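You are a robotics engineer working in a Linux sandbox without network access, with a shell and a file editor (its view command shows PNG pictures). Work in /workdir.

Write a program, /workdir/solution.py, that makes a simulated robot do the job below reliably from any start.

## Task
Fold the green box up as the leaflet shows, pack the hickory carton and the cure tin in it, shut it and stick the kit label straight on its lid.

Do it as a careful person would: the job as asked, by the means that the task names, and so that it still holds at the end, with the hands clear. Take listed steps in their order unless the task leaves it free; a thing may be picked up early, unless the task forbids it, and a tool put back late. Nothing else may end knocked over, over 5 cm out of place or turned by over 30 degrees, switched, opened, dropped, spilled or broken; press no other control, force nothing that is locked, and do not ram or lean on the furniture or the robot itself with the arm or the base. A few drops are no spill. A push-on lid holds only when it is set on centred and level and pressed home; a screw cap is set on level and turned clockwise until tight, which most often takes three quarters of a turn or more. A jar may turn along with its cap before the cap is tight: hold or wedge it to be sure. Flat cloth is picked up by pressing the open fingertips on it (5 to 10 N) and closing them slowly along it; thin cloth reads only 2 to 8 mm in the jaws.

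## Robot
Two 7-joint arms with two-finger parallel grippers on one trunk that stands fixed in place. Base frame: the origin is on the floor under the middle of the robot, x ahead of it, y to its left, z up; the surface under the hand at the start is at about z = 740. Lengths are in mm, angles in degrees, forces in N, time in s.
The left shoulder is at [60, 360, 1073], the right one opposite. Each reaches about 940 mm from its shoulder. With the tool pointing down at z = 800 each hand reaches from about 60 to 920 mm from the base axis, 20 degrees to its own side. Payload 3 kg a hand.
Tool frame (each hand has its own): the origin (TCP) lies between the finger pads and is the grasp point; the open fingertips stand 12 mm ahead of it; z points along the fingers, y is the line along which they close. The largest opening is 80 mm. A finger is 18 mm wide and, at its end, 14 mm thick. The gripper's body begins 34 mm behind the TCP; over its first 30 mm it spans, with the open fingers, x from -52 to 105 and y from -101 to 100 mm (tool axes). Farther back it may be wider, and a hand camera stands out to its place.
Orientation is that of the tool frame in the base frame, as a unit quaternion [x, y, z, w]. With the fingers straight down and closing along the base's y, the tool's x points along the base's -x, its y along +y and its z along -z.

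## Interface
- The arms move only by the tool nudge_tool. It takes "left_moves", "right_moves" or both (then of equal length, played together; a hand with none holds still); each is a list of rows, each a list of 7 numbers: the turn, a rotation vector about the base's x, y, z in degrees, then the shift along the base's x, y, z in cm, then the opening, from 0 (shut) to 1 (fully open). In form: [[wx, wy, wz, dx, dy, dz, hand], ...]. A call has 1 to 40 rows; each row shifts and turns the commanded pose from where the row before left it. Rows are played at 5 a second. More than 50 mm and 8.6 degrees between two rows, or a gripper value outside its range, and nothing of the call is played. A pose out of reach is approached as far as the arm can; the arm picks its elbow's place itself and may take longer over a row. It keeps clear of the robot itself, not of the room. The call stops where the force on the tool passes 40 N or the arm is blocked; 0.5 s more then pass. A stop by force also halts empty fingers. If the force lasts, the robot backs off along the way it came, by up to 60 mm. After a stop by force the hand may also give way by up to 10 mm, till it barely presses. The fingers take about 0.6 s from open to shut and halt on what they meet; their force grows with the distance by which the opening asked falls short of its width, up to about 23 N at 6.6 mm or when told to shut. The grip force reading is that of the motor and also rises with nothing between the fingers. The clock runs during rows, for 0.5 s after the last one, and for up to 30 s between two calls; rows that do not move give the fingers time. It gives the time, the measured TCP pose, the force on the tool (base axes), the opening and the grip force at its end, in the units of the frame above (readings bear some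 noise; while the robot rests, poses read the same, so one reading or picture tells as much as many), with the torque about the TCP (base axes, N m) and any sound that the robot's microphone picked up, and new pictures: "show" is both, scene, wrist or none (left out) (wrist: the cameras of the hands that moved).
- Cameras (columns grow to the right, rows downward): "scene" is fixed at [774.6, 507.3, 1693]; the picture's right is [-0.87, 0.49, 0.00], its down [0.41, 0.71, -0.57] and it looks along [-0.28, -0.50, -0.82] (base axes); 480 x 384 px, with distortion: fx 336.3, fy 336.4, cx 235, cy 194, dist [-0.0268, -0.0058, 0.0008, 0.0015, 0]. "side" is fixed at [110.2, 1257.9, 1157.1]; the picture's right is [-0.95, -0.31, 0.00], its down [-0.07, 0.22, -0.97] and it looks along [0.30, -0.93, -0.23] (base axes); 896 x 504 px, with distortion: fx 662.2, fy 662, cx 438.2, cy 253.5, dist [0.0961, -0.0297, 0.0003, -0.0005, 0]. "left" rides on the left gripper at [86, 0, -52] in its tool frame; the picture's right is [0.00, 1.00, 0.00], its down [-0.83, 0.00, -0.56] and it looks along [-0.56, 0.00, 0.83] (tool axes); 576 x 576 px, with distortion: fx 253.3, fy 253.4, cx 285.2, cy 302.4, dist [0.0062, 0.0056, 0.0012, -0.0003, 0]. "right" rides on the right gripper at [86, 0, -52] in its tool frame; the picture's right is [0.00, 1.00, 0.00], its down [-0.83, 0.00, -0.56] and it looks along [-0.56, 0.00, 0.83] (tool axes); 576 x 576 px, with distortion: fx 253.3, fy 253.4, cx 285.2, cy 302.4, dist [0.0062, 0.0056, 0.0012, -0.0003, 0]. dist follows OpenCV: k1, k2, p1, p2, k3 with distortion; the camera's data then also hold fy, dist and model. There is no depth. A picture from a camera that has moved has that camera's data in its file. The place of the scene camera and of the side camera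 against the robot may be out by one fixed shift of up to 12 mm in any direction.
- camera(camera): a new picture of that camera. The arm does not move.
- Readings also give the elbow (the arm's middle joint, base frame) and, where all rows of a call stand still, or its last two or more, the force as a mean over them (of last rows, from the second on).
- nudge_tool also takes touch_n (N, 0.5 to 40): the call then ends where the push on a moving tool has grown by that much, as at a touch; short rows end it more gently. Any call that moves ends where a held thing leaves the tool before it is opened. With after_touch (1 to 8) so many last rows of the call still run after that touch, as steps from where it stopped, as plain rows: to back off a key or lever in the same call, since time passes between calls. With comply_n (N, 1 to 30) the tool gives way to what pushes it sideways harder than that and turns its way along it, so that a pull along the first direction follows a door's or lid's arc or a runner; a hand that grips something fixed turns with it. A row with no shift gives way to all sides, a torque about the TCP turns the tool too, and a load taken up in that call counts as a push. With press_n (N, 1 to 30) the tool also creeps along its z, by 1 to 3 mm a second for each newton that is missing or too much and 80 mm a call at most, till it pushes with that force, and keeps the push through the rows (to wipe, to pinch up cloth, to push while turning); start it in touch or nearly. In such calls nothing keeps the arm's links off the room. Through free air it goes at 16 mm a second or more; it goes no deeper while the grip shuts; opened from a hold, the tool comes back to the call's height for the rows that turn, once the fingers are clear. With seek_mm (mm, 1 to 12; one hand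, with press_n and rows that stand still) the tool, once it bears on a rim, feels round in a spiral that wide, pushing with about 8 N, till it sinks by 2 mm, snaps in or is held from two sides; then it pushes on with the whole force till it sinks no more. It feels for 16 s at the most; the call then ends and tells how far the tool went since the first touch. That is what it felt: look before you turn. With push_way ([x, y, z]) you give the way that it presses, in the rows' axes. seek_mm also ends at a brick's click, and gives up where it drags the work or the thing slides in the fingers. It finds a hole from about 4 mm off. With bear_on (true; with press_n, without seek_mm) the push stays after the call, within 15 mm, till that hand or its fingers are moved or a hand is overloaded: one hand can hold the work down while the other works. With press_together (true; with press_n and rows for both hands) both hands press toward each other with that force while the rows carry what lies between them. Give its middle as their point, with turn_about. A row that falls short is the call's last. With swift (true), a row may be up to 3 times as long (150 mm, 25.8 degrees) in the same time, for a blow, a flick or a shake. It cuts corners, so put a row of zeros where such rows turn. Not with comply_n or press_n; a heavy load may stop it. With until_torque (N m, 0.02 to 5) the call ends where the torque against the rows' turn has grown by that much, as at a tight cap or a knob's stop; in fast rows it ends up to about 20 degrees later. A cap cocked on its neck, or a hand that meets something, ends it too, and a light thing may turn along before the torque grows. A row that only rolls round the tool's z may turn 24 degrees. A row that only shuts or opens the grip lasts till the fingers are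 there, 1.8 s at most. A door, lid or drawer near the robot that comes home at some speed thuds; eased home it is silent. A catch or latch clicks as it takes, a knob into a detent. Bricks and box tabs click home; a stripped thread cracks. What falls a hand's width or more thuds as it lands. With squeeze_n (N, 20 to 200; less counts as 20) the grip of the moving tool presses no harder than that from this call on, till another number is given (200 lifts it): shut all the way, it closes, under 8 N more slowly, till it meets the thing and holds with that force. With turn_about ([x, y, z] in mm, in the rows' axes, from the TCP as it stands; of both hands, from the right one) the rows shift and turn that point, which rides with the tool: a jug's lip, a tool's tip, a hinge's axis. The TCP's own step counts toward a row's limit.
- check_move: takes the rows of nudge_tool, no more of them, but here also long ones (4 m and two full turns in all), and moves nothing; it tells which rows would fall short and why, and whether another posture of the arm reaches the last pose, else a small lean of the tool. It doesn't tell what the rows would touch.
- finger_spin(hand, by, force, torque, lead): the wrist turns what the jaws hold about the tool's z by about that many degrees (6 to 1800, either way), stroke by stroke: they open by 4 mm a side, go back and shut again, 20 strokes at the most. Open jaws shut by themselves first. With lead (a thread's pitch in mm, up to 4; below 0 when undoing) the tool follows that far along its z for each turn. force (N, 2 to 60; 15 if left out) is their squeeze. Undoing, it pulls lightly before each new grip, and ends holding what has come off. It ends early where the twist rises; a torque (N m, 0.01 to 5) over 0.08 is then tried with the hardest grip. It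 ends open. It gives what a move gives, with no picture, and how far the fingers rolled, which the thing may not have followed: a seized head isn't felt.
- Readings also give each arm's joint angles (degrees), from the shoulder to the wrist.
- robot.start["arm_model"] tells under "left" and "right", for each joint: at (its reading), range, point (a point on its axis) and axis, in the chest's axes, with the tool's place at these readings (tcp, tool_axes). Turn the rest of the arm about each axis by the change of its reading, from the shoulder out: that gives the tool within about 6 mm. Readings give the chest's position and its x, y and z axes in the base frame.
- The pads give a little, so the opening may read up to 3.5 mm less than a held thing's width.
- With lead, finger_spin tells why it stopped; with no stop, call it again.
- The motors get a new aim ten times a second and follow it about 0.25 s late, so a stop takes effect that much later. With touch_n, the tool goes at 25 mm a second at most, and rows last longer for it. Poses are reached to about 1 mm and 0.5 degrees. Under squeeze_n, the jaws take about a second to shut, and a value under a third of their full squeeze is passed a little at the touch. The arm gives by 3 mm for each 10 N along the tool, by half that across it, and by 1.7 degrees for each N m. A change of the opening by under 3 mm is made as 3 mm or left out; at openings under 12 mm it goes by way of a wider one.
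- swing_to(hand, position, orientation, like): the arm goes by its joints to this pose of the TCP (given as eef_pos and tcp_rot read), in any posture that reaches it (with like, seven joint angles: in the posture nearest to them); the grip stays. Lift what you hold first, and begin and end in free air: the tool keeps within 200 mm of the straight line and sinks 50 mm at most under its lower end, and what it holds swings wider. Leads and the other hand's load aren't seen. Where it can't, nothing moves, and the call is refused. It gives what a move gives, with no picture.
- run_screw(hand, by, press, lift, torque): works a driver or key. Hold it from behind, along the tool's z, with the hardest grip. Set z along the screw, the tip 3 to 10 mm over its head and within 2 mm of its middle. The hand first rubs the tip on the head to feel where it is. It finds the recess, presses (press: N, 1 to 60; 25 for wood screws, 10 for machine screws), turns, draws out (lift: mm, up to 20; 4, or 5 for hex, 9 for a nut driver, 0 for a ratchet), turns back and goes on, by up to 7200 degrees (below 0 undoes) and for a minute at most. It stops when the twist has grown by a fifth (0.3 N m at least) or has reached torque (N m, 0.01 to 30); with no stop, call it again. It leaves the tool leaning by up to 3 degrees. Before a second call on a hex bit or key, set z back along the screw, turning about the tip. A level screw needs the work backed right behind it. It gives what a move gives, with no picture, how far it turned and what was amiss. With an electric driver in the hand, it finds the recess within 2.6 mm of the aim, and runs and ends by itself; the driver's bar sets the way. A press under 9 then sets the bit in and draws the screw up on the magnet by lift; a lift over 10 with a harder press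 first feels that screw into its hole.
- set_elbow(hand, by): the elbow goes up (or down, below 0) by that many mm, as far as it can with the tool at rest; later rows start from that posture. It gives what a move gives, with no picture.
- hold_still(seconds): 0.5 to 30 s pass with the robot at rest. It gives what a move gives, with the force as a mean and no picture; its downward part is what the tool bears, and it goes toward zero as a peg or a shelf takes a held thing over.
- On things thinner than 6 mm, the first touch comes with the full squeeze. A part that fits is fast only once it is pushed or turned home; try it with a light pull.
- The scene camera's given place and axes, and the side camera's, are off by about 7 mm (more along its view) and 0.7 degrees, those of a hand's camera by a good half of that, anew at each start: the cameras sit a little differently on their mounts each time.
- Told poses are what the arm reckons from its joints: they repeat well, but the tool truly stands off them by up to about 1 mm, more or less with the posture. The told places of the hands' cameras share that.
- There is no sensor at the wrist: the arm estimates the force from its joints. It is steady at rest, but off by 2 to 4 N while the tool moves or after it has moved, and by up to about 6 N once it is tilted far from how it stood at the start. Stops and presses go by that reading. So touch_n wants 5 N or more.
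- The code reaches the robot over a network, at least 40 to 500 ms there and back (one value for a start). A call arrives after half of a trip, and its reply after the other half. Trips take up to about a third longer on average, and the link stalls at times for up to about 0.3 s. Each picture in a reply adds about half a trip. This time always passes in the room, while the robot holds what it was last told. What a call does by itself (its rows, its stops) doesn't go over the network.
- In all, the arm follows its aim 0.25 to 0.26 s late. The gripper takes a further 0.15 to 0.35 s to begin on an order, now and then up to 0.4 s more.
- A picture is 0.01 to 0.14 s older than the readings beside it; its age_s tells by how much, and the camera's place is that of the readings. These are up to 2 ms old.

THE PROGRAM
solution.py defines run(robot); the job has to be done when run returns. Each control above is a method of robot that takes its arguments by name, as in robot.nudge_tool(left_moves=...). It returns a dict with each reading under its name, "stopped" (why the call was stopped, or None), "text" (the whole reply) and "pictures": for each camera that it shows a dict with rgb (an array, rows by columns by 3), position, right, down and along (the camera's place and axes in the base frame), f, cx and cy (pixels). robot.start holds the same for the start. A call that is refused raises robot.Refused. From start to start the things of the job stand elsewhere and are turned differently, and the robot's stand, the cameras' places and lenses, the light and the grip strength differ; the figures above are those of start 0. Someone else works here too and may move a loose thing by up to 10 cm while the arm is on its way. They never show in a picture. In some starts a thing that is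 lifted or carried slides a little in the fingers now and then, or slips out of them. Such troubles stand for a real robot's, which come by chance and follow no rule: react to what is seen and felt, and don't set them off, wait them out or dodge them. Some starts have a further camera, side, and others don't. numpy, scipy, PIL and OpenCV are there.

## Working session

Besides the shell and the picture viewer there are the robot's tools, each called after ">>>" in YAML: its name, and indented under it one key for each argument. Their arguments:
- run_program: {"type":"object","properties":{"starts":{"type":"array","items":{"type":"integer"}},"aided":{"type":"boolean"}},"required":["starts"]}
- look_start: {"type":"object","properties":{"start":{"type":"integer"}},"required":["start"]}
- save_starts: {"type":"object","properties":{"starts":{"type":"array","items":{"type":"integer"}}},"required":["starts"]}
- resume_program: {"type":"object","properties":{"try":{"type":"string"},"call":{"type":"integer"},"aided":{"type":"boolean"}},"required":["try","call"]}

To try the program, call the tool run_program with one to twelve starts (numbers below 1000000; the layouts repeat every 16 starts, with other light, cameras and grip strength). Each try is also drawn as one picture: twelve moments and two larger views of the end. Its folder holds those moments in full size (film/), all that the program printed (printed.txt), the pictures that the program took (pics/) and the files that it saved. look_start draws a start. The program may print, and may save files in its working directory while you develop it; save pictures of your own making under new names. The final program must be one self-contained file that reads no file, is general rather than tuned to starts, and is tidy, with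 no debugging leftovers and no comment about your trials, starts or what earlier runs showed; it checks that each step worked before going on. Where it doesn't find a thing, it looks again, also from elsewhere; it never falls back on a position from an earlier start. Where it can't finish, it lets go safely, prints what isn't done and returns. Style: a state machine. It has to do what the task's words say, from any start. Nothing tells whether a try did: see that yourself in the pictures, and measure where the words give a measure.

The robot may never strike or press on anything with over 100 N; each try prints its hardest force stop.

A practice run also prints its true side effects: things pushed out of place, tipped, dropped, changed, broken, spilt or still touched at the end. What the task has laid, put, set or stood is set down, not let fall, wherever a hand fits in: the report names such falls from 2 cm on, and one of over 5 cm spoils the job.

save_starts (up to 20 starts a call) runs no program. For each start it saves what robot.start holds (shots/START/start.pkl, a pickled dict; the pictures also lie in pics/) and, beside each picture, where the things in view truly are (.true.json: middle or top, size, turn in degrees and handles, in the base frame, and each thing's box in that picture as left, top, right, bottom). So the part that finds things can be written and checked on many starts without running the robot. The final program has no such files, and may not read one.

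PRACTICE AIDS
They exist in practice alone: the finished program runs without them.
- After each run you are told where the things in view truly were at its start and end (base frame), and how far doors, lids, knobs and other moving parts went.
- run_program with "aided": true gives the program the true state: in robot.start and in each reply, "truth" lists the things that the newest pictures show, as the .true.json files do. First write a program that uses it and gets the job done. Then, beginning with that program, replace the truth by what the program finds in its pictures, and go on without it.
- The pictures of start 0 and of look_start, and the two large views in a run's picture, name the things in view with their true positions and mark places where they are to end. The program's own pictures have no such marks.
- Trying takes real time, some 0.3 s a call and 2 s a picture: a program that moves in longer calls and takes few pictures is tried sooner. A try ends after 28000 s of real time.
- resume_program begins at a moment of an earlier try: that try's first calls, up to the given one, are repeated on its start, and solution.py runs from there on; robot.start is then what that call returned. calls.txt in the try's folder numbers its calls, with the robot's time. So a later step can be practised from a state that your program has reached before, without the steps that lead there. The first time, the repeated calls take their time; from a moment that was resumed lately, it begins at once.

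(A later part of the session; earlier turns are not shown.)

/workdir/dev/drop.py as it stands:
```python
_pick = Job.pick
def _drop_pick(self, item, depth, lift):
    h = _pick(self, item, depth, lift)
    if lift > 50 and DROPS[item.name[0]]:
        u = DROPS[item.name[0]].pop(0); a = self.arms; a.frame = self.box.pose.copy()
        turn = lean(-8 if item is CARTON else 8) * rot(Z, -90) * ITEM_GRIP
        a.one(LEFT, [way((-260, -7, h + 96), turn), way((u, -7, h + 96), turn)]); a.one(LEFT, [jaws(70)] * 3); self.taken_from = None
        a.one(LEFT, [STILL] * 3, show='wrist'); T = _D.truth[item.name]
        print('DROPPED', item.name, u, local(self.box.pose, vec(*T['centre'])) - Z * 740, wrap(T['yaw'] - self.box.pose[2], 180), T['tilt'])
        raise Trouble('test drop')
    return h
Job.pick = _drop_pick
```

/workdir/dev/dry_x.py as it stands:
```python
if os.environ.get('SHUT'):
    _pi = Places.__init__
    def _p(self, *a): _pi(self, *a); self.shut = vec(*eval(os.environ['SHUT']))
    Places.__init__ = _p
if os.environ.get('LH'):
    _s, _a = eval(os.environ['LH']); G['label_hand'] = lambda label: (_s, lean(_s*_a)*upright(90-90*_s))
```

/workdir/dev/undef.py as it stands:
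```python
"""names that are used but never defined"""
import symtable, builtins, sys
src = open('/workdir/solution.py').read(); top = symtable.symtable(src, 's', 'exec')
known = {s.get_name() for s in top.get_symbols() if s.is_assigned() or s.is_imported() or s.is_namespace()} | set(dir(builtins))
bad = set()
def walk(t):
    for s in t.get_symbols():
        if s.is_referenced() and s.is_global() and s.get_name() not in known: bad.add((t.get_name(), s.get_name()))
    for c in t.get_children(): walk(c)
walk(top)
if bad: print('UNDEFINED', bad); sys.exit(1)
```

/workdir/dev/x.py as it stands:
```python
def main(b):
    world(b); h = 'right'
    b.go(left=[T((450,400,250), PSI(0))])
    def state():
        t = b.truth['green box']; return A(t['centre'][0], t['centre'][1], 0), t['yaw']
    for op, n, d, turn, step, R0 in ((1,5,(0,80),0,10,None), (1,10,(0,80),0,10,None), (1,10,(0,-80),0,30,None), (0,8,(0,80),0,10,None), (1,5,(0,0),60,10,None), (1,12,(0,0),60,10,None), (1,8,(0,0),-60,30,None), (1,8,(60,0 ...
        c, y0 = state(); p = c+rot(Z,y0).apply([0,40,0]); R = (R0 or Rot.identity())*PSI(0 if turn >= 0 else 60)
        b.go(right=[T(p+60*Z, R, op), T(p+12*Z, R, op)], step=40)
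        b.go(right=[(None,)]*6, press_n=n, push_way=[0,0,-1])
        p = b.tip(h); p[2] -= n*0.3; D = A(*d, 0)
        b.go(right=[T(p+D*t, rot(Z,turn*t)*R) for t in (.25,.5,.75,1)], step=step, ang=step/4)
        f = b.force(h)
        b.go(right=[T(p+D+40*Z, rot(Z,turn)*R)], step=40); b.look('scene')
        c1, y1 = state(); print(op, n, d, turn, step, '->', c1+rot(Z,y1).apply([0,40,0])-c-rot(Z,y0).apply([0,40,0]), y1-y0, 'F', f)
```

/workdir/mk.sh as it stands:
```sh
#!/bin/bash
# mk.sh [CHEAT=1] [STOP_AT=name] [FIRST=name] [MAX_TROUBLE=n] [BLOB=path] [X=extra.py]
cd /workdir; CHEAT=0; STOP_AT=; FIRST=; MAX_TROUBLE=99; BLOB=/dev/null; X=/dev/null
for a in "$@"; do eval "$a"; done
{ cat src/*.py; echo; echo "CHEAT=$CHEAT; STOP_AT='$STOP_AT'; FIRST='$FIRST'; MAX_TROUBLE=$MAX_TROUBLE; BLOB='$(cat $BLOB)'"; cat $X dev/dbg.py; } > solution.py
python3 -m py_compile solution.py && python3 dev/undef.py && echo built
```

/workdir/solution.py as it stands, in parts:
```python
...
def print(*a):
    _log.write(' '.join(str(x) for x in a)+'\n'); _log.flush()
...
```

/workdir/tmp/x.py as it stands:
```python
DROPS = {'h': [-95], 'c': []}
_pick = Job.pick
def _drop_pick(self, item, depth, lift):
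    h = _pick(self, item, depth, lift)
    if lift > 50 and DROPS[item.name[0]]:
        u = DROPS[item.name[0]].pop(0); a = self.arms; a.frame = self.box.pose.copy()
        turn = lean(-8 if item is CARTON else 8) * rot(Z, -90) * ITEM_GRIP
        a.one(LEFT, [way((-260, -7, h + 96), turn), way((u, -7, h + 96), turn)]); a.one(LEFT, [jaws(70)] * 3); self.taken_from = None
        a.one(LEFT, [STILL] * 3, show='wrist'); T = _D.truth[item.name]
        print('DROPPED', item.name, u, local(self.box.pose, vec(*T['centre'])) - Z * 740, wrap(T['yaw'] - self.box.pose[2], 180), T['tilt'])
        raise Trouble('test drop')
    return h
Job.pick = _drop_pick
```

>>> resume_program:
  try: "131_start220"
  call: 218
  aided: true

```text
start 220: the program ran to its end; ended at 845 s after 100 calls; force stops 0; side effects: ck chips was dropped, not set down; hickory carton was let fall 9 cm into its place; picture: runs/137_start220/film.png
truly, at the start (base frame, mm): green box middle [722.0, 80.0, 742.0], turned 70.0 degrees; hickory carton middle [671.0, 468.0, 750.0], turned 157.0 degrees; green box inside top [719.0, 82.0, 743.0], turned 70.0 degrees; cure tin middle [503.0, 339.0, 750.0], turned 119.0 degrees; kit label middle [699.0, -276.0, 815.0], turned -54.0 degrees; green box left inner wall middle [650.0, -119.0, 742.0], turned to -0.0 degrees (shut 90.0, open 0.0); green box left wall top middle [662.0, -86.0, 742.0], turned to -0.0 degrees (shut 90.0, open 0.0); label feeder middle [720.0, -261.0, 777.0], turned -54.0 degrees; green box left outer wall middle [674.0, -52.0, 742.0], turned to 0.0 degrees (shut 90.0, open 0.0); green box left back ear middle [584.0, -13.0, 742.0], turned to -0.0 degrees (shut 90.0, open 0.0); green box left front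 ear middle [768.0, -80.0, 742.0], turned to -0.0 degrees (shut 90.0, open 0.0); green box left lid wing middle [495.0, 34.0, 742.0], turned to -0.0 degrees (shut 90.0, open 0.0); green box tuck flap middle [450.0, 179.0, 742.0], turned to 0.0 degrees (shut 90.0, open 0.0); green box right lid wing middle [578.0, 262.0, 742.0], turned to -0.0 degrees (shut 90.0, open 0.0); green box back wall middle [629.0, 114.0, 742.0], turned to -0.0 degrees (shut 90.0, open 0.0); green box lid middle [538.0, 147.0, 742.0], turned to -0.0 degrees (shut 90.0, open 0.0)
truly, at the end (base frame, mm): green box middle [513.0, 55.0, 741.0], turned -91.0 degrees; hickory carton middle [504.0, 104.0, 753.0], turned 179.0 degrees; green box inside top [517.0, 55.0, 743.0], turned -91.0 degrees; cure tin middle [514.0, 14.0, 753.0], turned 180.0 degrees; kit label middle [699.0, -276.0, 815.0], turned -54.0 degrees; green box left wall top middle [514.0, 160.0, 807.0], turned to 80.9 degrees (shut 90.0, open 0.0); green box right wall top middle [511.0, -50.0, 807.0], turned to 87.1 degrees (shut 90.0, open 0.0); green box left lid wing middle [510.0, 152.0, 791.0], turned to 90.6 degrees (shut 90.0, open 0.0); green box right lid wing middle [507.0, -42.0, 791.0], turned to 89.8 degrees (shut 90.0, open 0.0); green box left outer wall middle [514.0, 164.0, 774.0], turned to 89.6 degrees (shut 90.0, open 0.0); green box left inner wall middle [514.0, 157.0, 776.0], turned to 98.4 degrees (shut 90.0, open 0.0); green box right outer wall middle [511.0, -53.0, 774.0], turned to 89.6 degrees (shut 90.0, open 0.0); green box right back ear middle [547.0, -50.0, 772.0], turned to 89.6 degrees (shut 90.0, open 0.0); green box right inner wall middle [511.0, -46.0, 775.0], turned to 92.3 degrees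 (shut 90.0, open 0.0); label feeder middle [720.0, -261.0, 777.0], turned -54.0 degrees; green box lid middle [513.0, 55.0, 815.0], turned to 81.6 degrees (shut 90.0, open 0.0)
truly, parts that move: green box left inner wall turns from 90 (shut) to 0 (open) degrees: -0 at the start, -0 to 98.5 on the way, 98.4 at the end; green box left wall top turns from 90 (shut) to 0 (open) degrees: -0 at the start, -0 to 80.9 on the way, 80.9 at the end; green box left outer wall turns from 90 (shut) to 0 (open) degrees: 0 at the start, 0 to 89.7 on the way, 89.6 at the end; green box left back ear turns from 90 (shut) to 0 (open) degrees: -0 at the start, -0 to 89.6 on the way, 89.6 at the end; green box left front ear turns from 90 (shut) to 0 (open) degrees: -0 at the start, -0 to 89.6 on the way, 89.6 at the end; green box left lid wing turns from 90 (shut) to 0 (open) degrees: -0 at the start, -0 to 164.8 on the way, 90.6 at the end; green box tuck flap turns from 90 (shut) to 0 (open) degrees: 0 at the start, -0.3 to 110.1 on the way, 97 at the end; green box right lid wing turns from 90 (shut) to 0 (open) degrees: -0 at the start, -0 to 164.4 on the way, 89.8 at the end
```

```bash
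cd /workdir && tail -9 runs/137_start220/log.txt | sed -E 's/ J\[.*\] ##/ ##/; s/ ## .*//' | cut -c1-130; grep -E "  #[0-9]+ (pack|snap|set_down):" runs/137_start220/log.txt | sed -n '7,16p' | sed -E 's/ J\[.*\] ##/ ##/; s/LT=.*RI=[0-9]+//' | cut -c1-130
```

```text
  #314 shut_lid:1512 t=834 | l[0.0 -51.8 70.5] F[0 1 11] g70.0
  #315 shut_lid:1512 t=836 | l[0.2 -51.7 69.7] F[-2 -0 20] g70.2
  #316 shut_lid:1512 t=839 | l[0.1 -50.8 69.3] F[-5 -3 29] g70.2
  #317 shut_lid:1515 t=841 | l[-60.0 -77.9 187.9] F[0 1 0] g69.6
  #318 snap:1668 t=845 | l[-250.3 20.0 359.4] F[1 3 0] g79.6 | r[249.9 19.3 359.8] F[2 -1 0] g80.0
LOOK #318 q=0.89 [511 56 -91] cpu0.8 err[-1.8 0.6 -0.5] F=90 B=90 lid=82 tk=90 LT=90(81) LI=90(98)
Not done: something keeps the lid from going home, so the label was left out too.
RESULT kit label[328 192 75] y37 t0; cure tin[41 2 13] y-89 t0; hickory carton[-49 -10 13] y-90 t180; lid=82 tk=97 LT=81 LI=98 [81
FINISHED #318 t=845
  #230 snap:1668 t=625 | l[-250.1 19.9 359.3] F[2 1 3] g80.0 | r[250.0 20.1 360.0] F[1 -1 0] g80.0 ## lid=-6 LT=81 LI=98 RT=87 box
  #232 snap:1668 t=630 | l[492.7 523.0 190.2] F[-1 -1 2] g80.0 ## LT=81 LI=98 RT=87 box[523 122] y-90
  #233 snap:1668 t=633 | l[512.7 523.1 81.3] F[1 -0 2] g80.0 ## LT=81 LI=98 box[523 122] y-90
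  #238 snap:1668 t=643 | l[39.9 0.3 107.2] F[2 -1 2] g53.6 ## F=90 B=89 lid=-6  box[1 1] y0
  #239 pack:1931 t=647 | l[39.8 3.4 49.8] F[2 0 -1] g53.6 ## F=90 B=89 lid=-6  box[1 1] y0
  #240 set_down:2100 t=648 | l[40.0 4.0 34.4] F[2 -0 0] g53.6 ## F=90 B=89 lid=-6  box[1 1] y0
  #241 set_down:2101 t=650 | l[40.3 4.2 18.5] F[0 -0 1] g53.6 ## F=90 B=89 lid=-6 LI=98 RT=87 RI=92 box[1 1] y0
  #242 set_down:2102 t=652 | l[39.0 3.5 74.6] F[1 1 2] g65.6 ## F=90 B=89 lid=-6  box[1 1] y0
  #243 pack:1933 t=655 | l[-230.1 -29.4 150.7] F[1 -0 2] g65.6 ## F=90 B=89 lid=-6 LT=81 LI=98 RT=87 box[1 1] y0
  #244 snap:1668 t=659 | l[-249.2 20.4 359.0] F[0 2 2] g79.6 | r[249.8 19.8 360.0] F[1 -0 1] g80.0 ## lid=-6 LT=81 LI=98 RT=87 box
```

```bash
cd /workdir && sed -i 's/, -7, h/, 0, h/g' dev/drop.py && { echo "DROPS = {'h': [-15], 'c': []}"; cat dev/drop.py; } > tmp/x.py; ./mk.sh BLOB=runs/131_start220/state218.bin X=tmp/x.py STOP_AT=stick_label MAX_TROUBLE=5
```

```text
built
```

>>> resume_program:
  try: "131_start220"
  call: 218
  aided: true

```text
start 220: the program ran to its end; ended at 861 s after 107 calls; force stops 0; side effects: ck chips was dropped, not set down; hickory carton was let fall 9 cm into its place; picture: runs/138_start220/film.png
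truly, at the start (base frame, mm): green box middle [722.0, 80.0, 742.0], turned 70.0 degrees; hickory carton middle [671.0, 468.0, 750.0], turned 157.0 degrees; green box inside top [719.0, 82.0, 743.0], turned 70.0 degrees; cure tin middle [503.0, 339.0, 750.0], turned 119.0 degrees; kit label middle [699.0, -276.0, 815.0], turned -54.0 degrees; green box left inner wall middle [650.0, -119.0, 742.0], turned to -0.0 degrees (shut 90.0, open 0.0); green box left wall top middle [662.0, -86.0, 742.0], turned to -0.0 degrees (shut 90.0, open 0.0); label feeder middle [720.0, -261.0, 777.0], turned -54.0 degrees; green box left outer wall middle [674.0, -52.0, 742.0], turned to 0.0 degrees (shut 90.0, open 0.0); green box left back ear middle [584.0, -13.0, 742.0], turned to -0.0 degrees (shut 90.0, open 0.0); green box left front ear middle [768.0, -80.0, 742.0], turned to -0.0 degrees (shut 90.0, open 0.0); green box left lid wing middle [495.0, 34.0, 742.0], turned to -0.0 degrees (shut 90.0, open 0.0); green box tuck flap middle [450.0, 179.0, 742.0], turned to 0.0 degrees (shut 90.0, open 0.0); green box right lid wing middle [578.0, 262.0, 742.0], turned to -0.0 degrees (shut 90.0, open 0.0); green box back wall middle [629.0, 114.0, 742.0], turned to -0.0 degrees (shut 90.0, open 0.0); green box lid middle [538.0, 147.0, 742.0], turned to -0.0 degrees (shut 90.0, open 0.0)
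truly, at the end (base frame, mm): green box middle [518.0, 55.0, 741.0], turned -90.0 degrees; hickory carton middle [518.0, 73.0, 753.0], turned 179.0 degrees; green box inside top [522.0, 55.0, 743.0], turned -90.0 degrees; cure tin middle [520.0, 14.0, 753.0], turned -179.0 degrees; kit label middle [699.0, -276.0, 815.0], turned -54.0 degrees; green box left wall top middle [519.0, 160.0, 807.0], turned to 80.8 degrees (shut 90.0, open 0.0); green box right wall top middle [517.0, -50.0, 807.0], turned to 87.1 degrees (shut 90.0, open 0.0); green box left lid wing middle [519.0, 152.0, 780.0], turned to 90.5 degrees (shut 90.0, open 0.0); green box left outer wall middle [519.0, 163.0, 774.0], turned to 89.6 degrees (shut 90.0, open 0.0); green box right outer wall middle [517.0, -54.0, 774.0], turned to 89.6 degrees (shut 90.0, open 0.0); green box right lid wing middle [518.0, -41.0, 780.0], turned to 92.3 degrees (shut 90.0, open 0.0); green box left inner wall middle [519.0, 156.0, 776.0], turned to 98.5 degrees (shut 90.0, open 0.0); green box right inner wall middle [517.0, -47.0, 775.0], turned to 92.3 degrees (shut 90.0, open 0.0); green box right back ear middle [553.0, -51.0, 772.0], turned to 89.6 degrees (shut 90.0, open 0.0); label feeder middle [720.0, -261.0, 777.0], turned -54.0 degrees; green box lid middle [519.0, 55.0, 804.0], turned to 91.3 degrees (shut 90.0, open 0.0)
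truly, parts that move: green box left inner wall turns from 90 (shut) to 0 (open) degrees: -0 at the start, -0 to 98.5 on the way, 98.5 at the end; green box left wall top turns from 90 (shut) to 0 (open) degrees: -0 at the start, -0 to 80.8 on the way, 80.8 at the end; green box left outer wall turns from 90 (shut) to 0 (open) degrees: 0 at the start, 0 to 89.7 on the way, 89.6 at the end; green box left back ear turns from 90 (shut) to 0 (open) degrees: -0 at the start, -0 to 89.6 on the way, 89.6 at the end; green box left front ear turns from 90 (shut) to 0 (open) degrees: -0 at the start, -0 to 89.6 on the way, 89.6 at the end; green box left lid wing turns from 90 (shut) to 0 (open) degrees: -0 at the start, -0 to 164.6 on the way, 90.5 at the end; green box tuck flap turns from 90 (shut) to 0 (open) degrees: 0 at the start, -0.5 to 111.8 on the way, 88.2 at the end; green box right lid wing turns from 90 (shut) to 0 (open) degrees: -0 at the start, -0 to 168.7 on the way, 92.3 at the end
```

```bash
cd /workdir && awk 'length>120 {print FILENAME": "FNR}' src/*.py; ./mk.sh && python3 dev/dry.py 2 v | tail -1 | cut -c1-150; cat src/*.py > solution.py && python3 -m py_compile solution.py && python3 dev/undef.py && python3 -c "import solution; print(solution.run)" && grep -nE "truth|open\(|pickle|CHEAT|DROPS|debug|trial|\bstart [0-9]" solution.py; wc -l solution.py; md5sum solution.py; cp solution.py tmp/final_v2.py; diff tmp/final_v1.py tmp/final_v2.py | grep -c '^[<>]'
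```

```text
built
  press_on_lid<lay_label         hands 999 arm  80 margin 51 r j7 err 1 j6 73r fast 6 
<function run at 0x7f8d7269e5c0>
2107 solution.py
abc2a89ac6533cd7ea3010e1211332d8  solution.py
87
```

>>> run_program:
  starts: [1008,1009,1010,1011,1012,1013,1014,1015]
  aided: false

```text
start 1008: the program ran to its end; ended at 925 s after 357 calls; force stops 0; side effects: none; picture: runs/139_start1008/film.png
truly, at the start (base frame, mm): green box middle [406.0, 74.0, 741.0], turned -97.0 degrees; hickory carton middle [616.0, 306.0, 750.0], turned -112.0 degrees; green box inside top [410.0, 73.0, 743.0], turned -97.0 degrees; cure tin middle [514.0, 432.0, 750.0], turned -70.0 degrees; kit label middle [393.0, -383.0, 815.0], turned -61.0 degrees; green box left inner wall middle [434.0, 284.0, 741.0], turned to 0.0 degrees (shut 90.0, open 0.0); green box left back ear middle [521.0, 195.0, 741.0], turned to 0.0 degrees (shut 90.0, open 0.0); green box left wall top middle [429.0, 249.0, 741.0], turned to 0.0 degrees (shut 90.0, open 0.0); green box left lid wing middle [618.0, 169.0, 741.0], turned to 0.0 degrees (shut 90.0, open 0.0); green box left outer wall middle [424.0, 214.0, 741.0], turned to 0.0 degrees (shut 90.0, open 0.0); green box right outer wall middle [388.0, -66.0, 741.0], turned to 0.0 degrees (shut 90.0, open 0.0); green box right wall top middle [383.0, -102.0, 741.0], turned to 0.0 degrees (shut 90.0, open 0.0); green box right back ear middle [486.0, -73.0, 741.0], turned to 0.0 degrees (shut 90.0, open 0.0); green box right inner wall middle [379.0, -137.0, 741.0], turned to 0.0 degrees (shut 90.0, open 0.0); green box right front ear middle [292.0, -47.0, 741.0], turned to -0.0 degrees (shut 90.0, open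 0.0); green box back wall middle [505.0, 61.0, 741.0], turned to -0.0 degrees (shut 90.0, open 0.0)
truly, at the end (base frame, mm): green box middle [501.0, 19.0, 741.0], turned -71.0 degrees; hickory carton middle [520.0, -20.0, 753.0], turned -160.0 degrees; green box inside top [505.0, 20.0, 743.0], turned -71.0 degrees; cure tin middle [490.0, 59.0, 753.0], turned 21.0 degrees; kit label middle [507.0, 2.0, 806.0], turned -71.0 degrees; green box right wall top middle [536.0, -81.0, 807.0], turned to 89.9 degrees (shut 90.0, open 0.0); green box left wall top middle [467.0, 118.0, 807.0], turned to 89.9 degrees (shut 90.0, open 0.0); green box right front ear middle [501.0, -93.0, 773.0], turned to 89.6 degrees (shut 90.0, open 0.0); green box right lid wing middle [533.0, -72.0, 780.0], turned to 91.3 degrees (shut 90.0, open 0.0); green box right outer wall middle [537.0, -84.0, 774.0], turned to 89.6 degrees (shut 90.0, open 0.0); green box left back ear middle [501.0, 130.0, 772.0], turned to 89.6 degrees (shut 90.0, open 0.0); green box right inner wall middle [535.0, -77.0, 774.0], turned to 89.4 degrees (shut 90.0, open 0.0); label feeder middle [416.0, -370.0, 777.0], turned -61.0 degrees; green box left lid wing middle [470.0, 110.0, 780.0], turned to 90.8 degrees (shut 90.0, open 0.0); green box left outer wall middle [465.0, 121.0, 774.0], turned to 89.6 degrees (shut 90.0, open 0.0); green box left inner wall middle [468.0, 114.0, 774.0], turned to 89.5 degrees (shut 90.0, open 0.0)
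truly, parts that move: green box left inner wall turns from 90 (shut) to 0 (open) degrees: 0 at the start, 0 to 107.8 on the way, 89.5 at the end; green box left back ear turns from 90 (shut) to 0 (open) degrees: 0 at the start, -1.3 to 159 on the way, 89.6 at the end; green box left wall top turns from 90 (shut) to 0 (open) degrees: 0 at the start, 0 to 99.4 on the way, 89.9 at the end; green box left lid wing turns from 90 (shut) to 0 (open) degrees: 0 at the start, 0 to 167.2 on the way, 90.8 at the end; green box left outer wall turns from 90 (shut) to 0 (open) degrees: 0 at the start, 0 to 90.4 on the way, 89.6 at the end; green box right outer wall turns from 90 (shut) to 0 (open) degrees: 0 at the start, 0 to 91.1 on the way, 89.6 at the end; green box right wall top turns from 90 (shut) to 0 (open) degrees: 0 at the start, -0.1 to 90.1 on the way, 89.9 at the end; green box right back ear turns from 90 (shut) to 0 (open) degrees: 0 at the start, -2.3 to 163.1 on the way, 89.6 at the end
clear_table: the left hand has met something

start 1009: the program ran to its end; ended at 886 s after 339 calls; force stops 0; side effects: none; picture: runs/139_start1009/film.png
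truly, at the start (base frame, mm): green box middle [488.0, 8.0, 741.0], turned -87.0 degrees; hickory carton middle [673.0, 294.0, 750.0], turned -88.0 degrees; green box inside top [492.0, 8.0, 743.0], turned -87.0 degrees; cure tin middle [503.0, 460.0, 750.0], turned -61.0 degrees; kit label middle [603.0, -306.0, 815.0], turned -118.0 degrees; green box left inner wall middle [476.0, 220.0, 741.0], turned to 0.0 degrees (shut 90.0, open 0.0); green box right wall top middle [499.0, -169.0, 741.0], turned to 0.0 degrees (shut 90.0, open 0.0); green box right inner wall middle [501.0, -204.0, 741.0], turned to 0.0 degrees (shut 90.0, open 0.0); green box right outer wall middle [497.0, -133.0, 741.0], turned to 0.0 degrees (shut 90.0, open 0.0); green box right back ear middle [594.0, -121.0, 741.0], turned to 0.0 degrees (shut 90.0, open 0.0); label feeder middle [626.0, -318.0, 777.0], turned -118.0 degrees; green box left wall top middle [478.0, 185.0, 741.0], turned to 0.0 degrees (shut 90.0, open 0.0); green box right front ear middle [399.0, -132.0, 741.0], turned to -0.0 degrees (shut 90.0, open 0.0); green box left outer wall middle [480.0, 149.0, 741.0], turned to 0.0 degrees (shut 90.0, open 0.0); green box left back ear middle [578.0, 148.0, 741.0], turned to 0.0 degrees (shut 90.0, open 0.0); green box right lid wing middle [693.0, -102.0, 741.0], turned to 0.0 degrees (shut 90.0, open 0.0)
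truly, at the end (base frame, mm): green box middle [498.0, 49.0, 741.0], turned -90.0 degrees; hickory carton middle [502.0, 8.0, 753.0], turned 0.0 degrees; green box inside top [502.0, 49.0, 743.0], turned -90.0 degrees; cure tin middle [501.0, 90.0, 753.0], turned -1.0 degrees; kit label middle [498.0, 30.0, 806.0], turned -90.0 degrees; green box right wall top middle [497.0, -56.0, 807.0], turned to 90.0 degrees (shut 90.0, open 0.0); green box left wall top middle [498.0, 154.0, 807.0], turned to 90.2 degrees (shut 90.0, open 0.0); green box right lid wing middle [498.0, -47.0, 780.0], turned to 91.8 degrees (shut 90.0, open 0.0); green box right outer wall middle [497.0, -59.0, 774.0], turned to 89.6 degrees (shut 90.0, open 0.0); green box left outer wall middle [498.0, 158.0, 774.0], turned to 89.6 degrees (shut 90.0, open 0.0); green box left lid wing middle [499.0, 145.0, 780.0], turned to 93.2 degrees (shut 90.0, open 0.0); label feeder middle [626.0, -318.0, 777.0], turned -118.0 degrees; green box right inner wall middle [497.0, -52.0, 774.0], turned to 89.4 degrees (shut 90.0, open 0.0); green box right back ear middle [533.0, -56.0, 772.0], turned to 89.6 degrees (shut 90.0, open 0.0); green box left inner wall middle [498.0, 151.0, 774.0], turned to 89.1 degrees (shut 90.0, open 0.0); green box left back ear middle [534.0, 154.0, 772.0], turned to 89.6 degrees (shut 90.0, open 0.0)
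truly, parts that move: green box left inner wall turns from 90 (shut) to 0 (open) degrees: 0 at the start, 0 to 107.6 on the way, 89.1 at the end; green box right wall top turns from 90 (shut) to 0 (open) degrees: 0 at the start, -0.1 to 93.4 on the way, 90 at the end; green box right inner wall turns from 90 (shut) to 0 (open) degrees: 0 at the start, 0 to 108.6 on the way, 89.4 at the end; green box right outer wall turns from 90 (shut) to 0 (open) degrees: 0 at the start, 0 to 90.5 on the way, 89.6 at the end; green box right back ear turns from 90 (shut) to 0 (open) degrees: 0 at the start, -2.2 to 164.4 on the way, 89.6 at the end; green box left wall top turns from 90 (shut) to 0 (open) degrees: 0 at the start, 0 to 99.4 on the way, 90.2 at the end; green box right front ear turns from 90 (shut) to 0 (open) degrees: -0 at the start, -49.5 to 159.1 on the way, 89.6 at the end; green box left outer wall turns from 90 (shut) to 0 (open) degrees: 0 at the start, 0 to 90.4 on the way, 89.6 at the end

start 1010: the program ran to its end; ended at 845 s after 348 calls; force stops 1, the hardest at 40 N; side effects: none; picture: runs/139_start1010/film.png
truly, at the start (base frame, mm): green box middle [398.0, 124.0, 741.0], turned -126.0 degrees; hickory carton middle [592.0, 424.0, 750.0], turned 120.0 degrees; green box inside top [401.0, 121.0, 743.0], turned -126.0 degrees; cure tin middle [334.0, 430.0, 750.0], turned -97.0 degrees; kit label middle [327.0, -272.0, 815.0], turned -113.0 degrees; green box lid middle [556.0, 7.0, 741.0], turned to -0.0 degrees (shut 90.0, open 0.0); green box back wall middle [478.0, 65.0, 741.0], turned to -0.0 degrees (shut 90.0, open 0.0); green box right lid wing middle [485.0, -91.0, 741.0], turned to 0.0 degrees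 (shut 90.0, open 0.0); green box tuck flap middle [631.0, -48.0, 741.0], turned to -0.0 degrees (shut 90.0, open 0.0); green box right back ear middle [396.0, -43.0, 741.0], turned to 0.0 degrees (shut 90.0, open 0.0); green box left lid wing middle [629.0, 104.0, 741.0], turned to 0.0 degrees (shut 90.0, open 0.0); green box left inner wall middle [523.0, 295.0, 741.0], turned to 0.0 degrees (shut 90.0, open 0.0); green box left back ear middle [556.0, 174.0, 741.0], turned to 0.0 degrees (shut 90.0, open 0.0); green box left front ear middle [399.0, 290.0, 741.0], turned to -0.0 degrees (shut 90.0, open 0.0); green box left wall top middle [503.0, 266.0, 741.0], turned to 0.0 degrees (shut 90.0, open 0.0); green box left outer wall middle [481.0, 237.0, 741.0], turned to 0.0 degrees (shut 90.0, open 0.0)
truly, at the end (base frame, mm): green box middle [466.0, 21.0, 741.0], turned -70.0 degrees; hickory carton middle [484.0, -16.0, 753.0], turned -159.0 degrees; green box inside top [470.0, 23.0, 743.0], turned -70.0 degrees; cure tin middle [454.0, 61.0, 753.0], turned -159.0 degrees; kit label middle [473.0, 3.0, 806.0], turned -70.0 degrees; green box right wall top middle [502.0, -78.0, 807.0], turned to 89.0 degrees (shut 90.0, open 0.0); green box left wall top middle [430.0, 120.0, 807.0], turned to 90.2 degrees (shut 90.0, open 0.0); label feeder middle [351.0, -282.0, 777.0], turned -113.0 degrees; green box right front ear middle [468.0, -90.0, 773.0], turned to 89.6 degrees (shut 90.0, open 0.0); green box left back ear middle [465.0, 132.0, 772.0], turned to 89.6 degrees (shut 90.0, open 0.0); green box right lid wing middle [500.0, -70.0, 780.0], turned to 89.1 degrees (shut 90.0, open 0.0); green box right outer wall middle [503.0, -81.0, 774.0], turned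 to 89.6 degrees (shut 90.0, open 0.0); green box right inner wall middle [501.0, -74.0, 775.0], turned to 90.4 degrees (shut 90.0, open 0.0); green box left lid wing middle [434.0, 111.0, 780.0], turned to 93.1 degrees (shut 90.0, open 0.0); green box left outer wall middle [429.0, 123.0, 774.0], turned to 89.6 degrees (shut 90.0, open 0.0); green box left inner wall middle [432.0, 117.0, 774.0], turned to 89.2 degrees (shut 90.0, open 0.0)
truly, parts that move: green box lid turns from 90 (shut) to 0 (open) degrees: -0 at the start, -68.1 to 91.5 on the way, 91.5 at the end; green box back wall turns from 90 (shut) to 0 (open) degrees: -0 at the start, -0 to 91.2 on the way, 90.6 at the end; green box right lid wing turns from 90 (shut) to 0 (open) degrees: 0 at the start, 0 to 163.5 on the way, 89.1 at the end; green box tuck flap turns from 90 (shut) to 0 (open) degrees: -0 at the start, -0.8 to 113.5 on the way, 88.1 at the end; green box right back ear turns from 90 (shut) to 0 (open) degrees: 0 at the start, -2 to 163.1 on the way, 89.6 at the end; green box left lid wing turns from 90 (shut) to 0 (open) degrees: 0 at the start, 0 to 172 on the way, 93.1 at the end; green box left inner wall turns from 90 (shut) to 0 (open) degrees: 0 at the start, 0 to 104.3 on the way, 89.2 at the end; green box left back ear turns from 90 (shut) to 0 (open) degrees: 0 at the start, -1.2 to 161.9 on the way, 89.6 at the end

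start 1011: the program ran to its end; ended at 875 s after 378 calls; force stops 0; side effects: none; picture: runs/139_start1011/film.png
truly, at the start (base frame, mm): green box middle [435.0, 110.0, 741.0], turned -120.0 degrees; hickory carton middle [671.0, 349.0, 750.0], turned -95.0 degrees; green box inside top [438.0, 108.0, 743.0], turned -120.0 degrees; cure tin middle [385.0, 348.0, 750.0], turned 67.0 degrees; kit label middle [498.0, -247.0, 815.0], turned -116.0 degrees; green box right back ear middle [452.0, -56.0, 741.0], turned to 0.0 degrees (shut 90.0, open 0.0); green box right lid wing middle [546.0, -94.0, 741.0], turned to 0.0 degrees (shut 90.0, open 0.0); green box back wall middle [521.0, 61.0, 741.0], turned to 0.0 degrees (shut 90.0, open 0.0); green box left inner wall middle [540.0, 294.0, 742.0], turned to 0.0 degrees (shut 90.0, open 0.0); green box right outer wall middle [364.0, -12.0, 741.0], turned to 0.0 degrees (shut 90.0, open 0.0); green box lid middle [605.0, 12.0, 741.0], turned to -0.0 degrees (shut 90.0, open 0.0); green box right wall top middle [346.0, -43.0, 741.0], turned to 0.0 degrees (shut 90.0, open 0.0); green box left wall top middle [523.0, 263.0, 742.0], turned to 0.0 degrees (shut 90.0, open 0.0); green box right inner wall middle [329.0, -74.0, 741.0], turned to 0.0 degrees (shut 90.0, open 0.0); green box left front ear middle [417.0, 276.0, 741.0], turned to -0.0 degrees (shut 90.0, open 0.0); label feeder middle [521.0, -258.0, 777.0], turned -116.0 degrees
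truly, at the end (base frame, mm): green box middle [470.0, 55.0, 741.0], turned -92.0 degrees; hickory carton middle [472.0, 12.0, 753.0], turned -1.0 degrees; green box inside top [474.0, 55.0, 743.0], turned -92.0 degrees; cure tin middle [473.0, 94.0, 753.0], turned -2.0 degrees; kit label middle [470.0, 35.0, 806.0], turned -92.0 degrees; green box left wall top middle [474.0, 160.0, 807.0], turned to 89.8 degrees (shut 90.0, open 0.0); label feeder middle [521.0, -258.0, 777.0], turned -116.0 degrees; green box right wall top middle [467.0, -50.0, 807.0], turned to 90.3 degrees (shut 90.0, open 0.0); green box left lid wing middle [474.0, 152.0, 780.0], turned to 90.8 degrees (shut 90.0, open 0.0); green box left outer wall middle [474.0, 164.0, 774.0], turned to 89.6 degrees (shut 90.0, open 0.0); green box right lid wing middle [468.0, -42.0, 780.0], turned to 89.6 degrees (shut 90.0, open 0.0); green box right outer wall middle [467.0, -53.0, 774.0], turned to 89.6 degrees (shut 90.0, open 0.0); green box left inner wall middle [473.0, 156.0, 775.0], turned to 89.6 degrees (shut 90.0, open 0.0); green box left back ear middle [510.0, 159.0, 772.0], turned to 89.6 degrees (shut 90.0, open 0.0); green box right back ear middle [503.0, -51.0, 772.0], turned to 89.6 degrees (shut 90.0, open 0.0); green box right inner wall middle [467.0, -46.0, 774.0], turned to 89.1 degrees (shut 90.0, open 0.0)
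truly, parts that move: green box right back ear turns from 90 (shut) to 0 (open) degrees: 0 at the start, -2.4 to 162.8 on the way, 89.6 at the end; green box right lid wing turns from 90 (shut) to 0 (open) degrees: 0 at the start, 0 to 166.4 on the way, 89.6 at the end; green box back wall turns from 90 (shut) to 0 (open) degrees: 0 at the start, 0 to 91.2 on the way, 90.6 at the end; green box left inner wall turns from 90 (shut) to 0 (open) degrees: 0 at the start, 0 to 110.9 on the way, 89.6 at the end; green box right outer wall turns from 90 (shut) to 0 (open) degrees: 0 at the start, 0 to 90.4 on the way, 89.6 at the end; green box lid turns from 90 (shut) to 0 (open) degrees: -0 at the start, -67.1 to 91.5 on the way, 91.5 at the end; green box right wall top turns from 90 (shut) to 0 (open) degrees: 0 at the start, 0 to 95.5 on the way, 90.3 at the end; green box left wall top turns from 90 (shut) to 0 (open) degrees: 0 at the start, 0 to 99.4 on the way, 89.8 at the end

start 1012: the program ran to its end; ended at 1212 s after 476 calls; force stops 0; side effects: none; picture: runs/139_start1012/film.png
truly, at the start (base frame, mm): green box middle [593.0, 121.0, 742.0], turned 172.0 degrees; hickory carton middle [726.0, 368.0, 750.0], turned 84.0 degrees; green box inside top [592.0, 117.0, 743.0], turned 172.0 degrees; cure tin middle [550.0, 325.0, 750.0], turned 117.0 degrees; kit label middle [552.0, -361.0, 815.0], turned -128.0 degrees; green box right front ear middle [472.0, 236.0, 742.0], turned to -0.0 degrees (shut 90.0, open 0.0); green box tuck flap middle [554.0, -166.0, 742.0], turned to 0.0 degrees (shut 90.0, open 0.0); green box lid middle [567.0, -73.0, 742.0], turned to -0.0 degrees (shut 90.0, open 0.0); green box right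 lid wing middle [446.0, -59.0, 742.0], turned to 0.0 degrees (shut 90.0, open 0.0); green box right outer wall middle [453.0, 140.0, 742.0], turned to -0.0 degrees (shut 90.0, open 0.0); green box right wall top middle [418.0, 145.0, 742.0], turned to -0.0 degrees (shut 90.0, open 0.0); green box right inner wall middle [383.0, 150.0, 742.0], turned to -0.0 degrees (shut 90.0, open 0.0); green box front wall middle [606.0, 219.0, 742.0], turned to -0.0 degrees (shut 90.0, open 0.0); green box back wall middle [580.0, 23.0, 742.0], turned to -0.0 degrees (shut 90.0, open 0.0); green box right back ear middle [446.0, 42.0, 742.0], turned to -0.0 degrees (shut 90.0, open 0.0); green box left lid wing middle [687.0, -91.0, 742.0], turned to -0.0 degrees (shut 90.0, open 0.0)
truly, at the end (base frame, mm): green box middle [500.0, 50.0, 741.0], turned -91.0 degrees; hickory carton middle [503.0, 8.0, 753.0], turned 179.0 degrees; green box inside top [504.0, 50.0, 743.0], turned -91.0 degrees; cure tin middle [503.0, 91.0, 753.0], turned 180.0 degrees; kit label middle [500.0, 31.0, 806.0], turned -91.0 degrees; green box right wall top middle [498.0, -56.0, 807.0], turned to 88.4 degrees (shut 90.0, open 0.0); green box left wall top middle [501.0, 155.0, 807.0], turned to 90.2 degrees (shut 90.0, open 0.0); green box right lid wing middle [499.0, -47.0, 780.0], turned to 92.0 degrees (shut 90.0, open 0.0); green box right outer wall middle [498.0, -59.0, 774.0], turned to 89.6 degrees (shut 90.0, open 0.0); green box left lid wing middle [502.0, 146.0, 780.0], turned to 91.6 degrees (shut 90.0, open 0.0); green box left outer wall middle [501.0, 158.0, 774.0], turned to 89.6 degrees (shut 90.0, open 0.0); green box right inner wall middle [498.0, -52.0, 775.0], turned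 to 91.0 degrees (shut 90.0, open 0.0); green box right back ear middle [534.0, -56.0, 772.0], turned to 89.6 degrees (shut 90.0, open 0.0); green box left inner wall middle [501.0, 151.0, 774.0], turned to 89.1 degrees (shut 90.0, open 0.0); green box left back ear middle [538.0, 154.0, 772.0], turned to 89.6 degrees (shut 90.0, open 0.0); green box right front ear middle [461.0, -55.0, 773.0], turned to 89.6 degrees (shut 90.0, open 0.0)
truly, parts that move: green box right front ear turns from 90 (shut) to 0 (open) degrees: -0 at the start, -47.4 to 160 on the way, 89.6 at the end; green box tuck flap turns from 90 (shut) to 0 (open) degrees: 0 at the start, -0.5 to 114.5 on the way, 88.1 at the end; green box lid turns from 90 (shut) to 0 (open) degrees: -0 at the start, -68 to 91.5 on the way, 91.5 at the end; green box right lid wing turns from 90 (shut) to 0 (open) degrees: 0 at the start, 0 to 166.6 on the way, 92 at the end; green box right outer wall turns from 90 (shut) to 0 (open) degrees: -0 at the start, -0 to 91.8 on the way, 89.6 at the end; green box right wall top turns from 90 (shut) to 0 (open) degrees: -0 at the start, -0.3 to 89 on the way, 88.4 at the end; green box right inner wall turns from 90 (shut) to 0 (open) degrees: -0 at the start, -0.4 to 116.3 on the way, 91 at the end; green box front wall turns from 90 (shut) to 0 (open) degrees: -0 at the start, -0 to 152.2 on the way, 89.4 at the end
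clear_table: stopped in row 2 (left hand): the held thing left the tool; the commanded pose is now the measured one
clear_table: stopped in row 8 (left hand): the held thing left the tool; the commanded pose is now the measured one
raise_front: the front wall was not felt to come up
raise_front: the front wall was not felt to come up
raise_front: the front wall was not felt to come up
pack: stopped in row 6 (left hand): the held thing left the tool; the commanded pose is now the measured one

start 1013: the program ran to its end; ended at 912 s after 355 calls; force stops 0; side effects: none; picture: runs/139_start1013/film.png
truly, at the start (base frame, mm): green box middle [469.0, 20.0, 741.0], turned -125.0 degrees; hickory carton middle [438.0, 367.0, 750.0], turned -105.0 degrees; green box inside top [472.0, 18.0, 743.0], turned -125.0 degrees; cure tin middle [692.0, 287.0, 750.0], turned -97.0 degrees; kit label middle [367.0, -332.0, 815.0], turned -78.0 degrees; green box left front ear middle [466.0, 187.0, 741.0], turned to -0.0 degrees (shut 90.0, open 0.0); green box lid middle [630.0, -92.0, 741.0], turned to -0.0 degrees (shut 90.0, open 0.0); green box right lid wing middle [562.0, -193.0, 741.0], turned to 0.0 degrees (shut 90.0, open 0.0); green box back wall middle [550.0, -37.0, 741.0], turned to -0.0 degrees (shut 90.0, open 0.0); green box right back ear middle [472.0, -146.0, 741.0], turned to 0.0 degrees (shut 90.0, open 0.0); green box tuck flap middle [707.0, -146.0, 741.0], turned to -0.0 degrees (shut 90.0, open 0.0); green box left inner wall middle [591.0, 194.0, 741.0], turned to 0.0 degrees (shut 90.0, open 0.0); green box left wall top middle [570.0, 165.0, 741.0], turned to 0.0 degrees (shut 90.0, open 0.0); green box left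 outer wall middle [550.0, 136.0, 741.0], turned to 0.0 degrees (shut 90.0, open 0.0); green box left lid wing middle [701.0, 6.0, 741.0], turned to 0.0 degrees (shut 90.0, open 0.0); green box left back ear middle [626.0, 75.0, 741.0], turned to 0.0 degrees (shut 90.0, open 0.0)
truly, at the end (base frame, mm): green box middle [498.0, 17.0, 741.0], turned -71.0 degrees; hickory carton middle [514.0, -20.0, 753.0], turned -161.0 degrees; green box inside top [501.0, 18.0, 743.0], turned -71.0 degrees; cure tin middle [483.0, 56.0, 753.0], turned -161.0 degrees; kit label middle [503.0, 1.0, 806.0], turned -71.0 degrees; green box right wall top middle [532.0, -82.0, 807.0], turned to 88.9 degrees (shut 90.0, open 0.0); green box left wall top middle [463.0, 116.0, 807.0], turned to 89.8 degrees (shut 90.0, open 0.0); label feeder middle [393.0, -326.0, 777.0], turned -78.0 degrees; green box right front ear middle [497.0, -94.0, 773.0], turned to 89.6 degrees (shut 90.0, open 0.0); green box right lid wing middle [530.0, -74.0, 780.0], turned to 91.4 degrees (shut 90.0, open 0.0); green box right outer wall middle [533.0, -86.0, 774.0], turned to 89.6 degrees (shut 90.0, open 0.0); green box left back ear middle [497.0, 128.0, 772.0], turned to 89.6 degrees (shut 90.0, open 0.0); green box right inner wall middle [531.0, -79.0, 775.0], turned to 90.5 degrees (shut 90.0, open 0.0); green box left lid wing middle [466.0, 108.0, 780.0], turned to 91.7 degrees (shut 90.0, open 0.0); green box left outer wall middle [462.0, 119.0, 774.0], turned to 89.6 degrees (shut 90.0, open 0.0); green box left inner wall middle [464.0, 113.0, 775.0], turned to 89.6 degrees (shut 90.0, open 0.0)
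truly, parts that move: green box left front ear turns from 90 (shut) to 0 (open) degrees: -0 at the start, -51.1 to 158.6 on the way, 89.6 at the end; green box lid turns from 90 (shut) to 0 (open) degrees: -0 at the start, -68.3 to 91.5 on the way, 91.5 at the end; green box right lid wing turns from 90 (shut) to 0 (open) degrees: 0 at the start, 0 to 167.4 on the way, 91.4 at the end; green box back wall turns from 90 (shut) to 0 (open) degrees: -0 at the start, -0 to 91.2 on the way, 90.6 at the end; green box right back ear turns from 90 (shut) to 0 (open) degrees: 0 at the start, -2.2 to 163.9 on the way, 89.6 at the end; green box tuck flap turns from 90 (shut) to 0 (open) degrees: -0 at the start, -1.7 to 111.9 on the way, 88.1 at the end; green box left inner wall turns from 90 (shut) to 0 (open) degrees: 0 at the start, 0 to 101.2 on the way, 89.6 at the end; green box left wall top turns from 90 (shut) to 0 (open) degrees: 0 at the start, 0 to 99.4 on the way, 89.8 at the end

start 1014: the program ran to its end; ended at 814 s after 346 calls; force stops 2, the hardest at 40 N; side effects: none; picture: runs/139_start1014/film.png
truly, at the start (base frame, mm): green box middle [520.0, 25.0, 741.0], turned -56.0 degrees; hickory carton middle [563.0, 283.0, 752.0], turned -85.0 degrees; green box inside top [524.0, 27.0, 743.0], turned -56.0 degrees; cure tin middle [508.0, 396.0, 750.0], turned -11.0 degrees; kit label middle [519.0, -405.0, 815.0], turned -93.0 degrees; green box right front ear middle [515.0, -142.0, 741.0], turned to -0.0 degrees (shut 90.0, open 0.0); green box left lid wing middle [616.0, 236.0, 741.0], turned to -0.0 degrees (shut 90.0, open 0.0); green box right inner wall middle [639.0, -151.0, 741.0], turned to 0.0 degrees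 (shut 90.0, open 0.0); green box right wall top middle [619.0, -122.0, 741.0], turned to 0.0 degrees (shut 90.0, open 0.0); green box right outer wall middle [599.0, -92.0, 741.0], turned to 0.0 degrees (shut 90.0, open 0.0); green box left back ear middle [526.0, 191.0, 741.0], turned to 0.0 degrees (shut 90.0, open 0.0); label feeder middle [545.0, -406.0, 777.0], turned -93.0 degrees; green box lid middle [683.0, 135.0, 741.0], turned to 0.0 degrees (shut 90.0, open 0.0); green box tuck flap middle [761.0, 188.0, 741.0], turned to -0.0 degrees (shut 90.0, open 0.0); green box right back ear middle [677.0, -32.0, 741.0], turned to 0.0 degrees (shut 90.0, open 0.0); green box front wall middle [438.0, -30.0, 741.0], turned to 0.0 degrees (shut 90.0, open 0.0)
truly, at the end (base frame, mm): green box middle [500.0, 49.0, 741.0], turned -91.0 degrees; hickory carton middle [502.0, 11.0, 753.0], turned -1.0 degrees; green box inside top [504.0, 49.0, 743.0], turned -91.0 degrees; cure tin middle [504.0, 92.0, 753.0], turned 0.0 degrees; kit label middle [503.0, 32.0, 806.0], turned -90.0 degrees; green box left wall top middle [502.0, 155.0, 807.0], turned to 90.2 degrees (shut 90.0, open 0.0); green box right wall top middle [499.0, -56.0, 807.0], turned to 88.8 degrees (shut 90.0, open 0.0); green box left lid wing middle [502.0, 146.0, 780.0], turned to 90.0 degrees (shut 90.0, open 0.0); green box left outer wall middle [502.0, 158.0, 774.0], turned to 89.6 degrees (shut 90.0, open 0.0); green box right lid wing middle [499.0, -47.0, 780.0], turned to 90.9 degrees (shut 90.0, open 0.0); green box right outer wall middle [499.0, -59.0, 774.0], turned to 89.6 degrees (shut 90.0, open 0.0); green box right back ear middle [535.0, -56.0, 772.0], turned to 89.6 degrees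 (shut 90.0, open 0.0); green box left inner wall middle [502.0, 151.0, 774.0], turned to 89.2 degrees (shut 90.0, open 0.0); green box right inner wall middle [499.0, -52.0, 775.0], turned to 90.6 degrees (shut 90.0, open 0.0); green box left back ear middle [538.0, 154.0, 772.0], turned to 89.6 degrees (shut 90.0, open 0.0); green box left front ear middle [465.0, 155.0, 773.0], turned to 89.6 degrees (shut 90.0, open 0.0)
truly, parts that move: green box right front ear turns from 90 (shut) to 0 (open) degrees: -0 at the start, -50 to 159.4 on the way, 89.6 at the end; green box left lid wing turns from 90 (shut) to 0 (open) degrees: -0 at the start, -0 to 166.3 on the way, 90 at the end; green box right inner wall turns from 90 (shut) to 0 (open) degrees: 0 at the start, 0 to 109.4 on the way, 90.6 at the end; green box right wall top turns from 90 (shut) to 0 (open) degrees: 0 at the start, 0 to 88.8 on the way, 88.8 at the end; green box right outer wall turns from 90 (shut) to 0 (open) degrees: 0 at the start, 0 to 91.9 on the way, 89.6 at the end; green box left back ear turns from 90 (shut) to 0 (open) degrees: 0 at the start, 0 to 159.9 on the way, 89.6 at the end; green box lid turns from 90 (shut) to 0 (open) degrees: 0 at the start, -66.8 to 91.5 on the way, 91.5 at the end; green box tuck flap turns from 90 (shut) to 0 (open) degrees: -0 at the start, -1.2 to 114 on the way, 88.1 at the end
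place_blank: stopped in row 5 (left hand): the force on the tool passed its limit at 40 N (the readings are from after the stop); the commanded pose is now the measured one

start 1015: the program ran to its end; ended at 903 s after 347 calls; force stops 0; side effects: none; picture: runs/139_start1015/film.png
truly, at the start (base frame, mm): green box middle [492.0, 143.0, 742.0], turned -93.0 degrees; hickory carton middle [733.0, 451.0, 750.0], turned -71.0 degrees; green box inside top [496.0, 143.0, 743.0], turned -93.0 degrees; cure tin middle [520.0, 409.0, 752.0], turned -25.0 degrees; kit label middle [486.0, -282.0, 815.0], turned -123.0 degrees; green box left front ear middle [402.0, 283.0, 742.0], turned to -0.0 degrees (shut 90.0, open 0.0); green box left wall top middle [502.0, 319.0, 742.0], turned to -0.0 degrees (shut 90.0, open 0.0); green box left inner wall middle [504.0, 355.0, 742.0], turned to -0.0 degrees (shut 90.0, open 0.0); green box left outer wall middle [500.0, 284.0, 742.0], turned to 0.0 degrees (shut 90.0, open 0.0); green box right wall top middle [482.0, -34.0, 742.0], turned to -0.0 degrees (shut 90.0, open 0.0); green box right outer wall middle [484.0, 2.0, 742.0], turned to 0.0 degrees (shut 90.0, open 0.0); green box right back ear middle [582.0, 3.0, 741.0], turned to 0.0 degrees (shut 90.0, open 0.0); green box right inner wall middle [480.0, -69.0, 742.0], turned to -0.0 degrees (shut 90.0, open 0.0); green box front wall middle [393.0, 148.0, 742.0], turned to -0.0 degrees (shut 90.0, open 0.0); green box right front ear middle [387.0, 14.0, 742.0], turned to -0.0 degrees (shut 90.0, open 0.0); green box right lid wing middle [683.0, 11.0, 741.0], turned to 0.0 degrees (shut 90.0, open 0.0)
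truly, at the end (base frame, mm): green box middle [499.0, 50.0, 741.0], turned -91.0 degrees; hickory carton middle [501.0, 9.0, 753.0], turned -1.0 degrees; green box inside top [503.0, 49.0, 743.0], turned -91.0 degrees; cure tin middle [500.0, 92.0, 753.0], turned 1.0 degrees; kit label middle [498.0, 30.0, 806.0], turned -91.0 degrees; green box right wall top middle [497.0, -56.0, 807.0], turned to 90.1 degrees (shut 90.0, open 0.0); green box left wall top middle [500.0, 155.0, 807.0], turned to 89.9 degrees (shut 90.0, open 0.0); label feeder middle [507.0, -297.0, 777.0], turned -123.0 degrees; green box right lid wing middle [498.0, -47.0, 780.0], turned to 91.1 degrees (shut 90.0, open 0.0); green box right outer wall middle [497.0, -59.0, 774.0], turned to 89.6 degrees (shut 90.0, open 0.0); green box left lid wing middle [501.0, 146.0, 780.0], turned to 91.1 degrees (shut 90.0, open 0.0); green box left outer wall middle [500.0, 158.0, 774.0], turned to 89.6 degrees (shut 90.0, open 0.0); green box right back ear middle [534.0, -56.0, 772.0], turned to 89.6 degrees (shut 90.0, open 0.0); green box right inner wall middle [497.0, -52.0, 774.0], turned to 89.3 degrees (shut 90.0, open 0.0); green box left inner wall middle [500.0, 151.0, 774.0], turned to 89.5 degrees (shut 90.0, open 0.0); green box left back ear middle [537.0, 154.0, 772.0], turned to 89.6 degrees (shut 90.0, open 0.0)
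truly, parts that move: green box left front ear turns from 90 (shut) to 0 (open) degrees: -0 at the start, -49.7 to 160.5 on the way, 89.6 at the end; green box left wall top turns from 90 (shut) to 0 (open) degrees: -0 at the start, -0 to 99.4 on the way, 89.9 at the end; green box left inner wall turns from 90 (shut) to 0 (open) degrees: -0 at the start, -0 to 107.9 on the way, 89.5 at the end; green box left outer wall turns from 90 (shut) to 0 (open) degrees: 0 at the start, 0 to 90.4 on the way, 89.6 at the end; green box right wall top turns from 90 (shut) to 0 (open) degrees: -0 at the start, -0.1 to 93.4 on the way, 90.1 at the end; green box right outer wall turns from 90 (shut) to 0 (open) degrees: 0 at the start, 0 to 90.6 on the way, 89.6 at the end; green box right back ear turns from 90 (shut) to 0 (open) degrees: 0 at the start, -2.1 to 164 on the way, 89.6 at the end; green box right inner wall turns from 90 (shut) to 0 (open) degrees: -0 at the start, -0 to 101.9 on the way, 89.3 at the end
pack: stopped in row 13 (left hand): the held thing left the tool; the commanded pose is now the measured one
```

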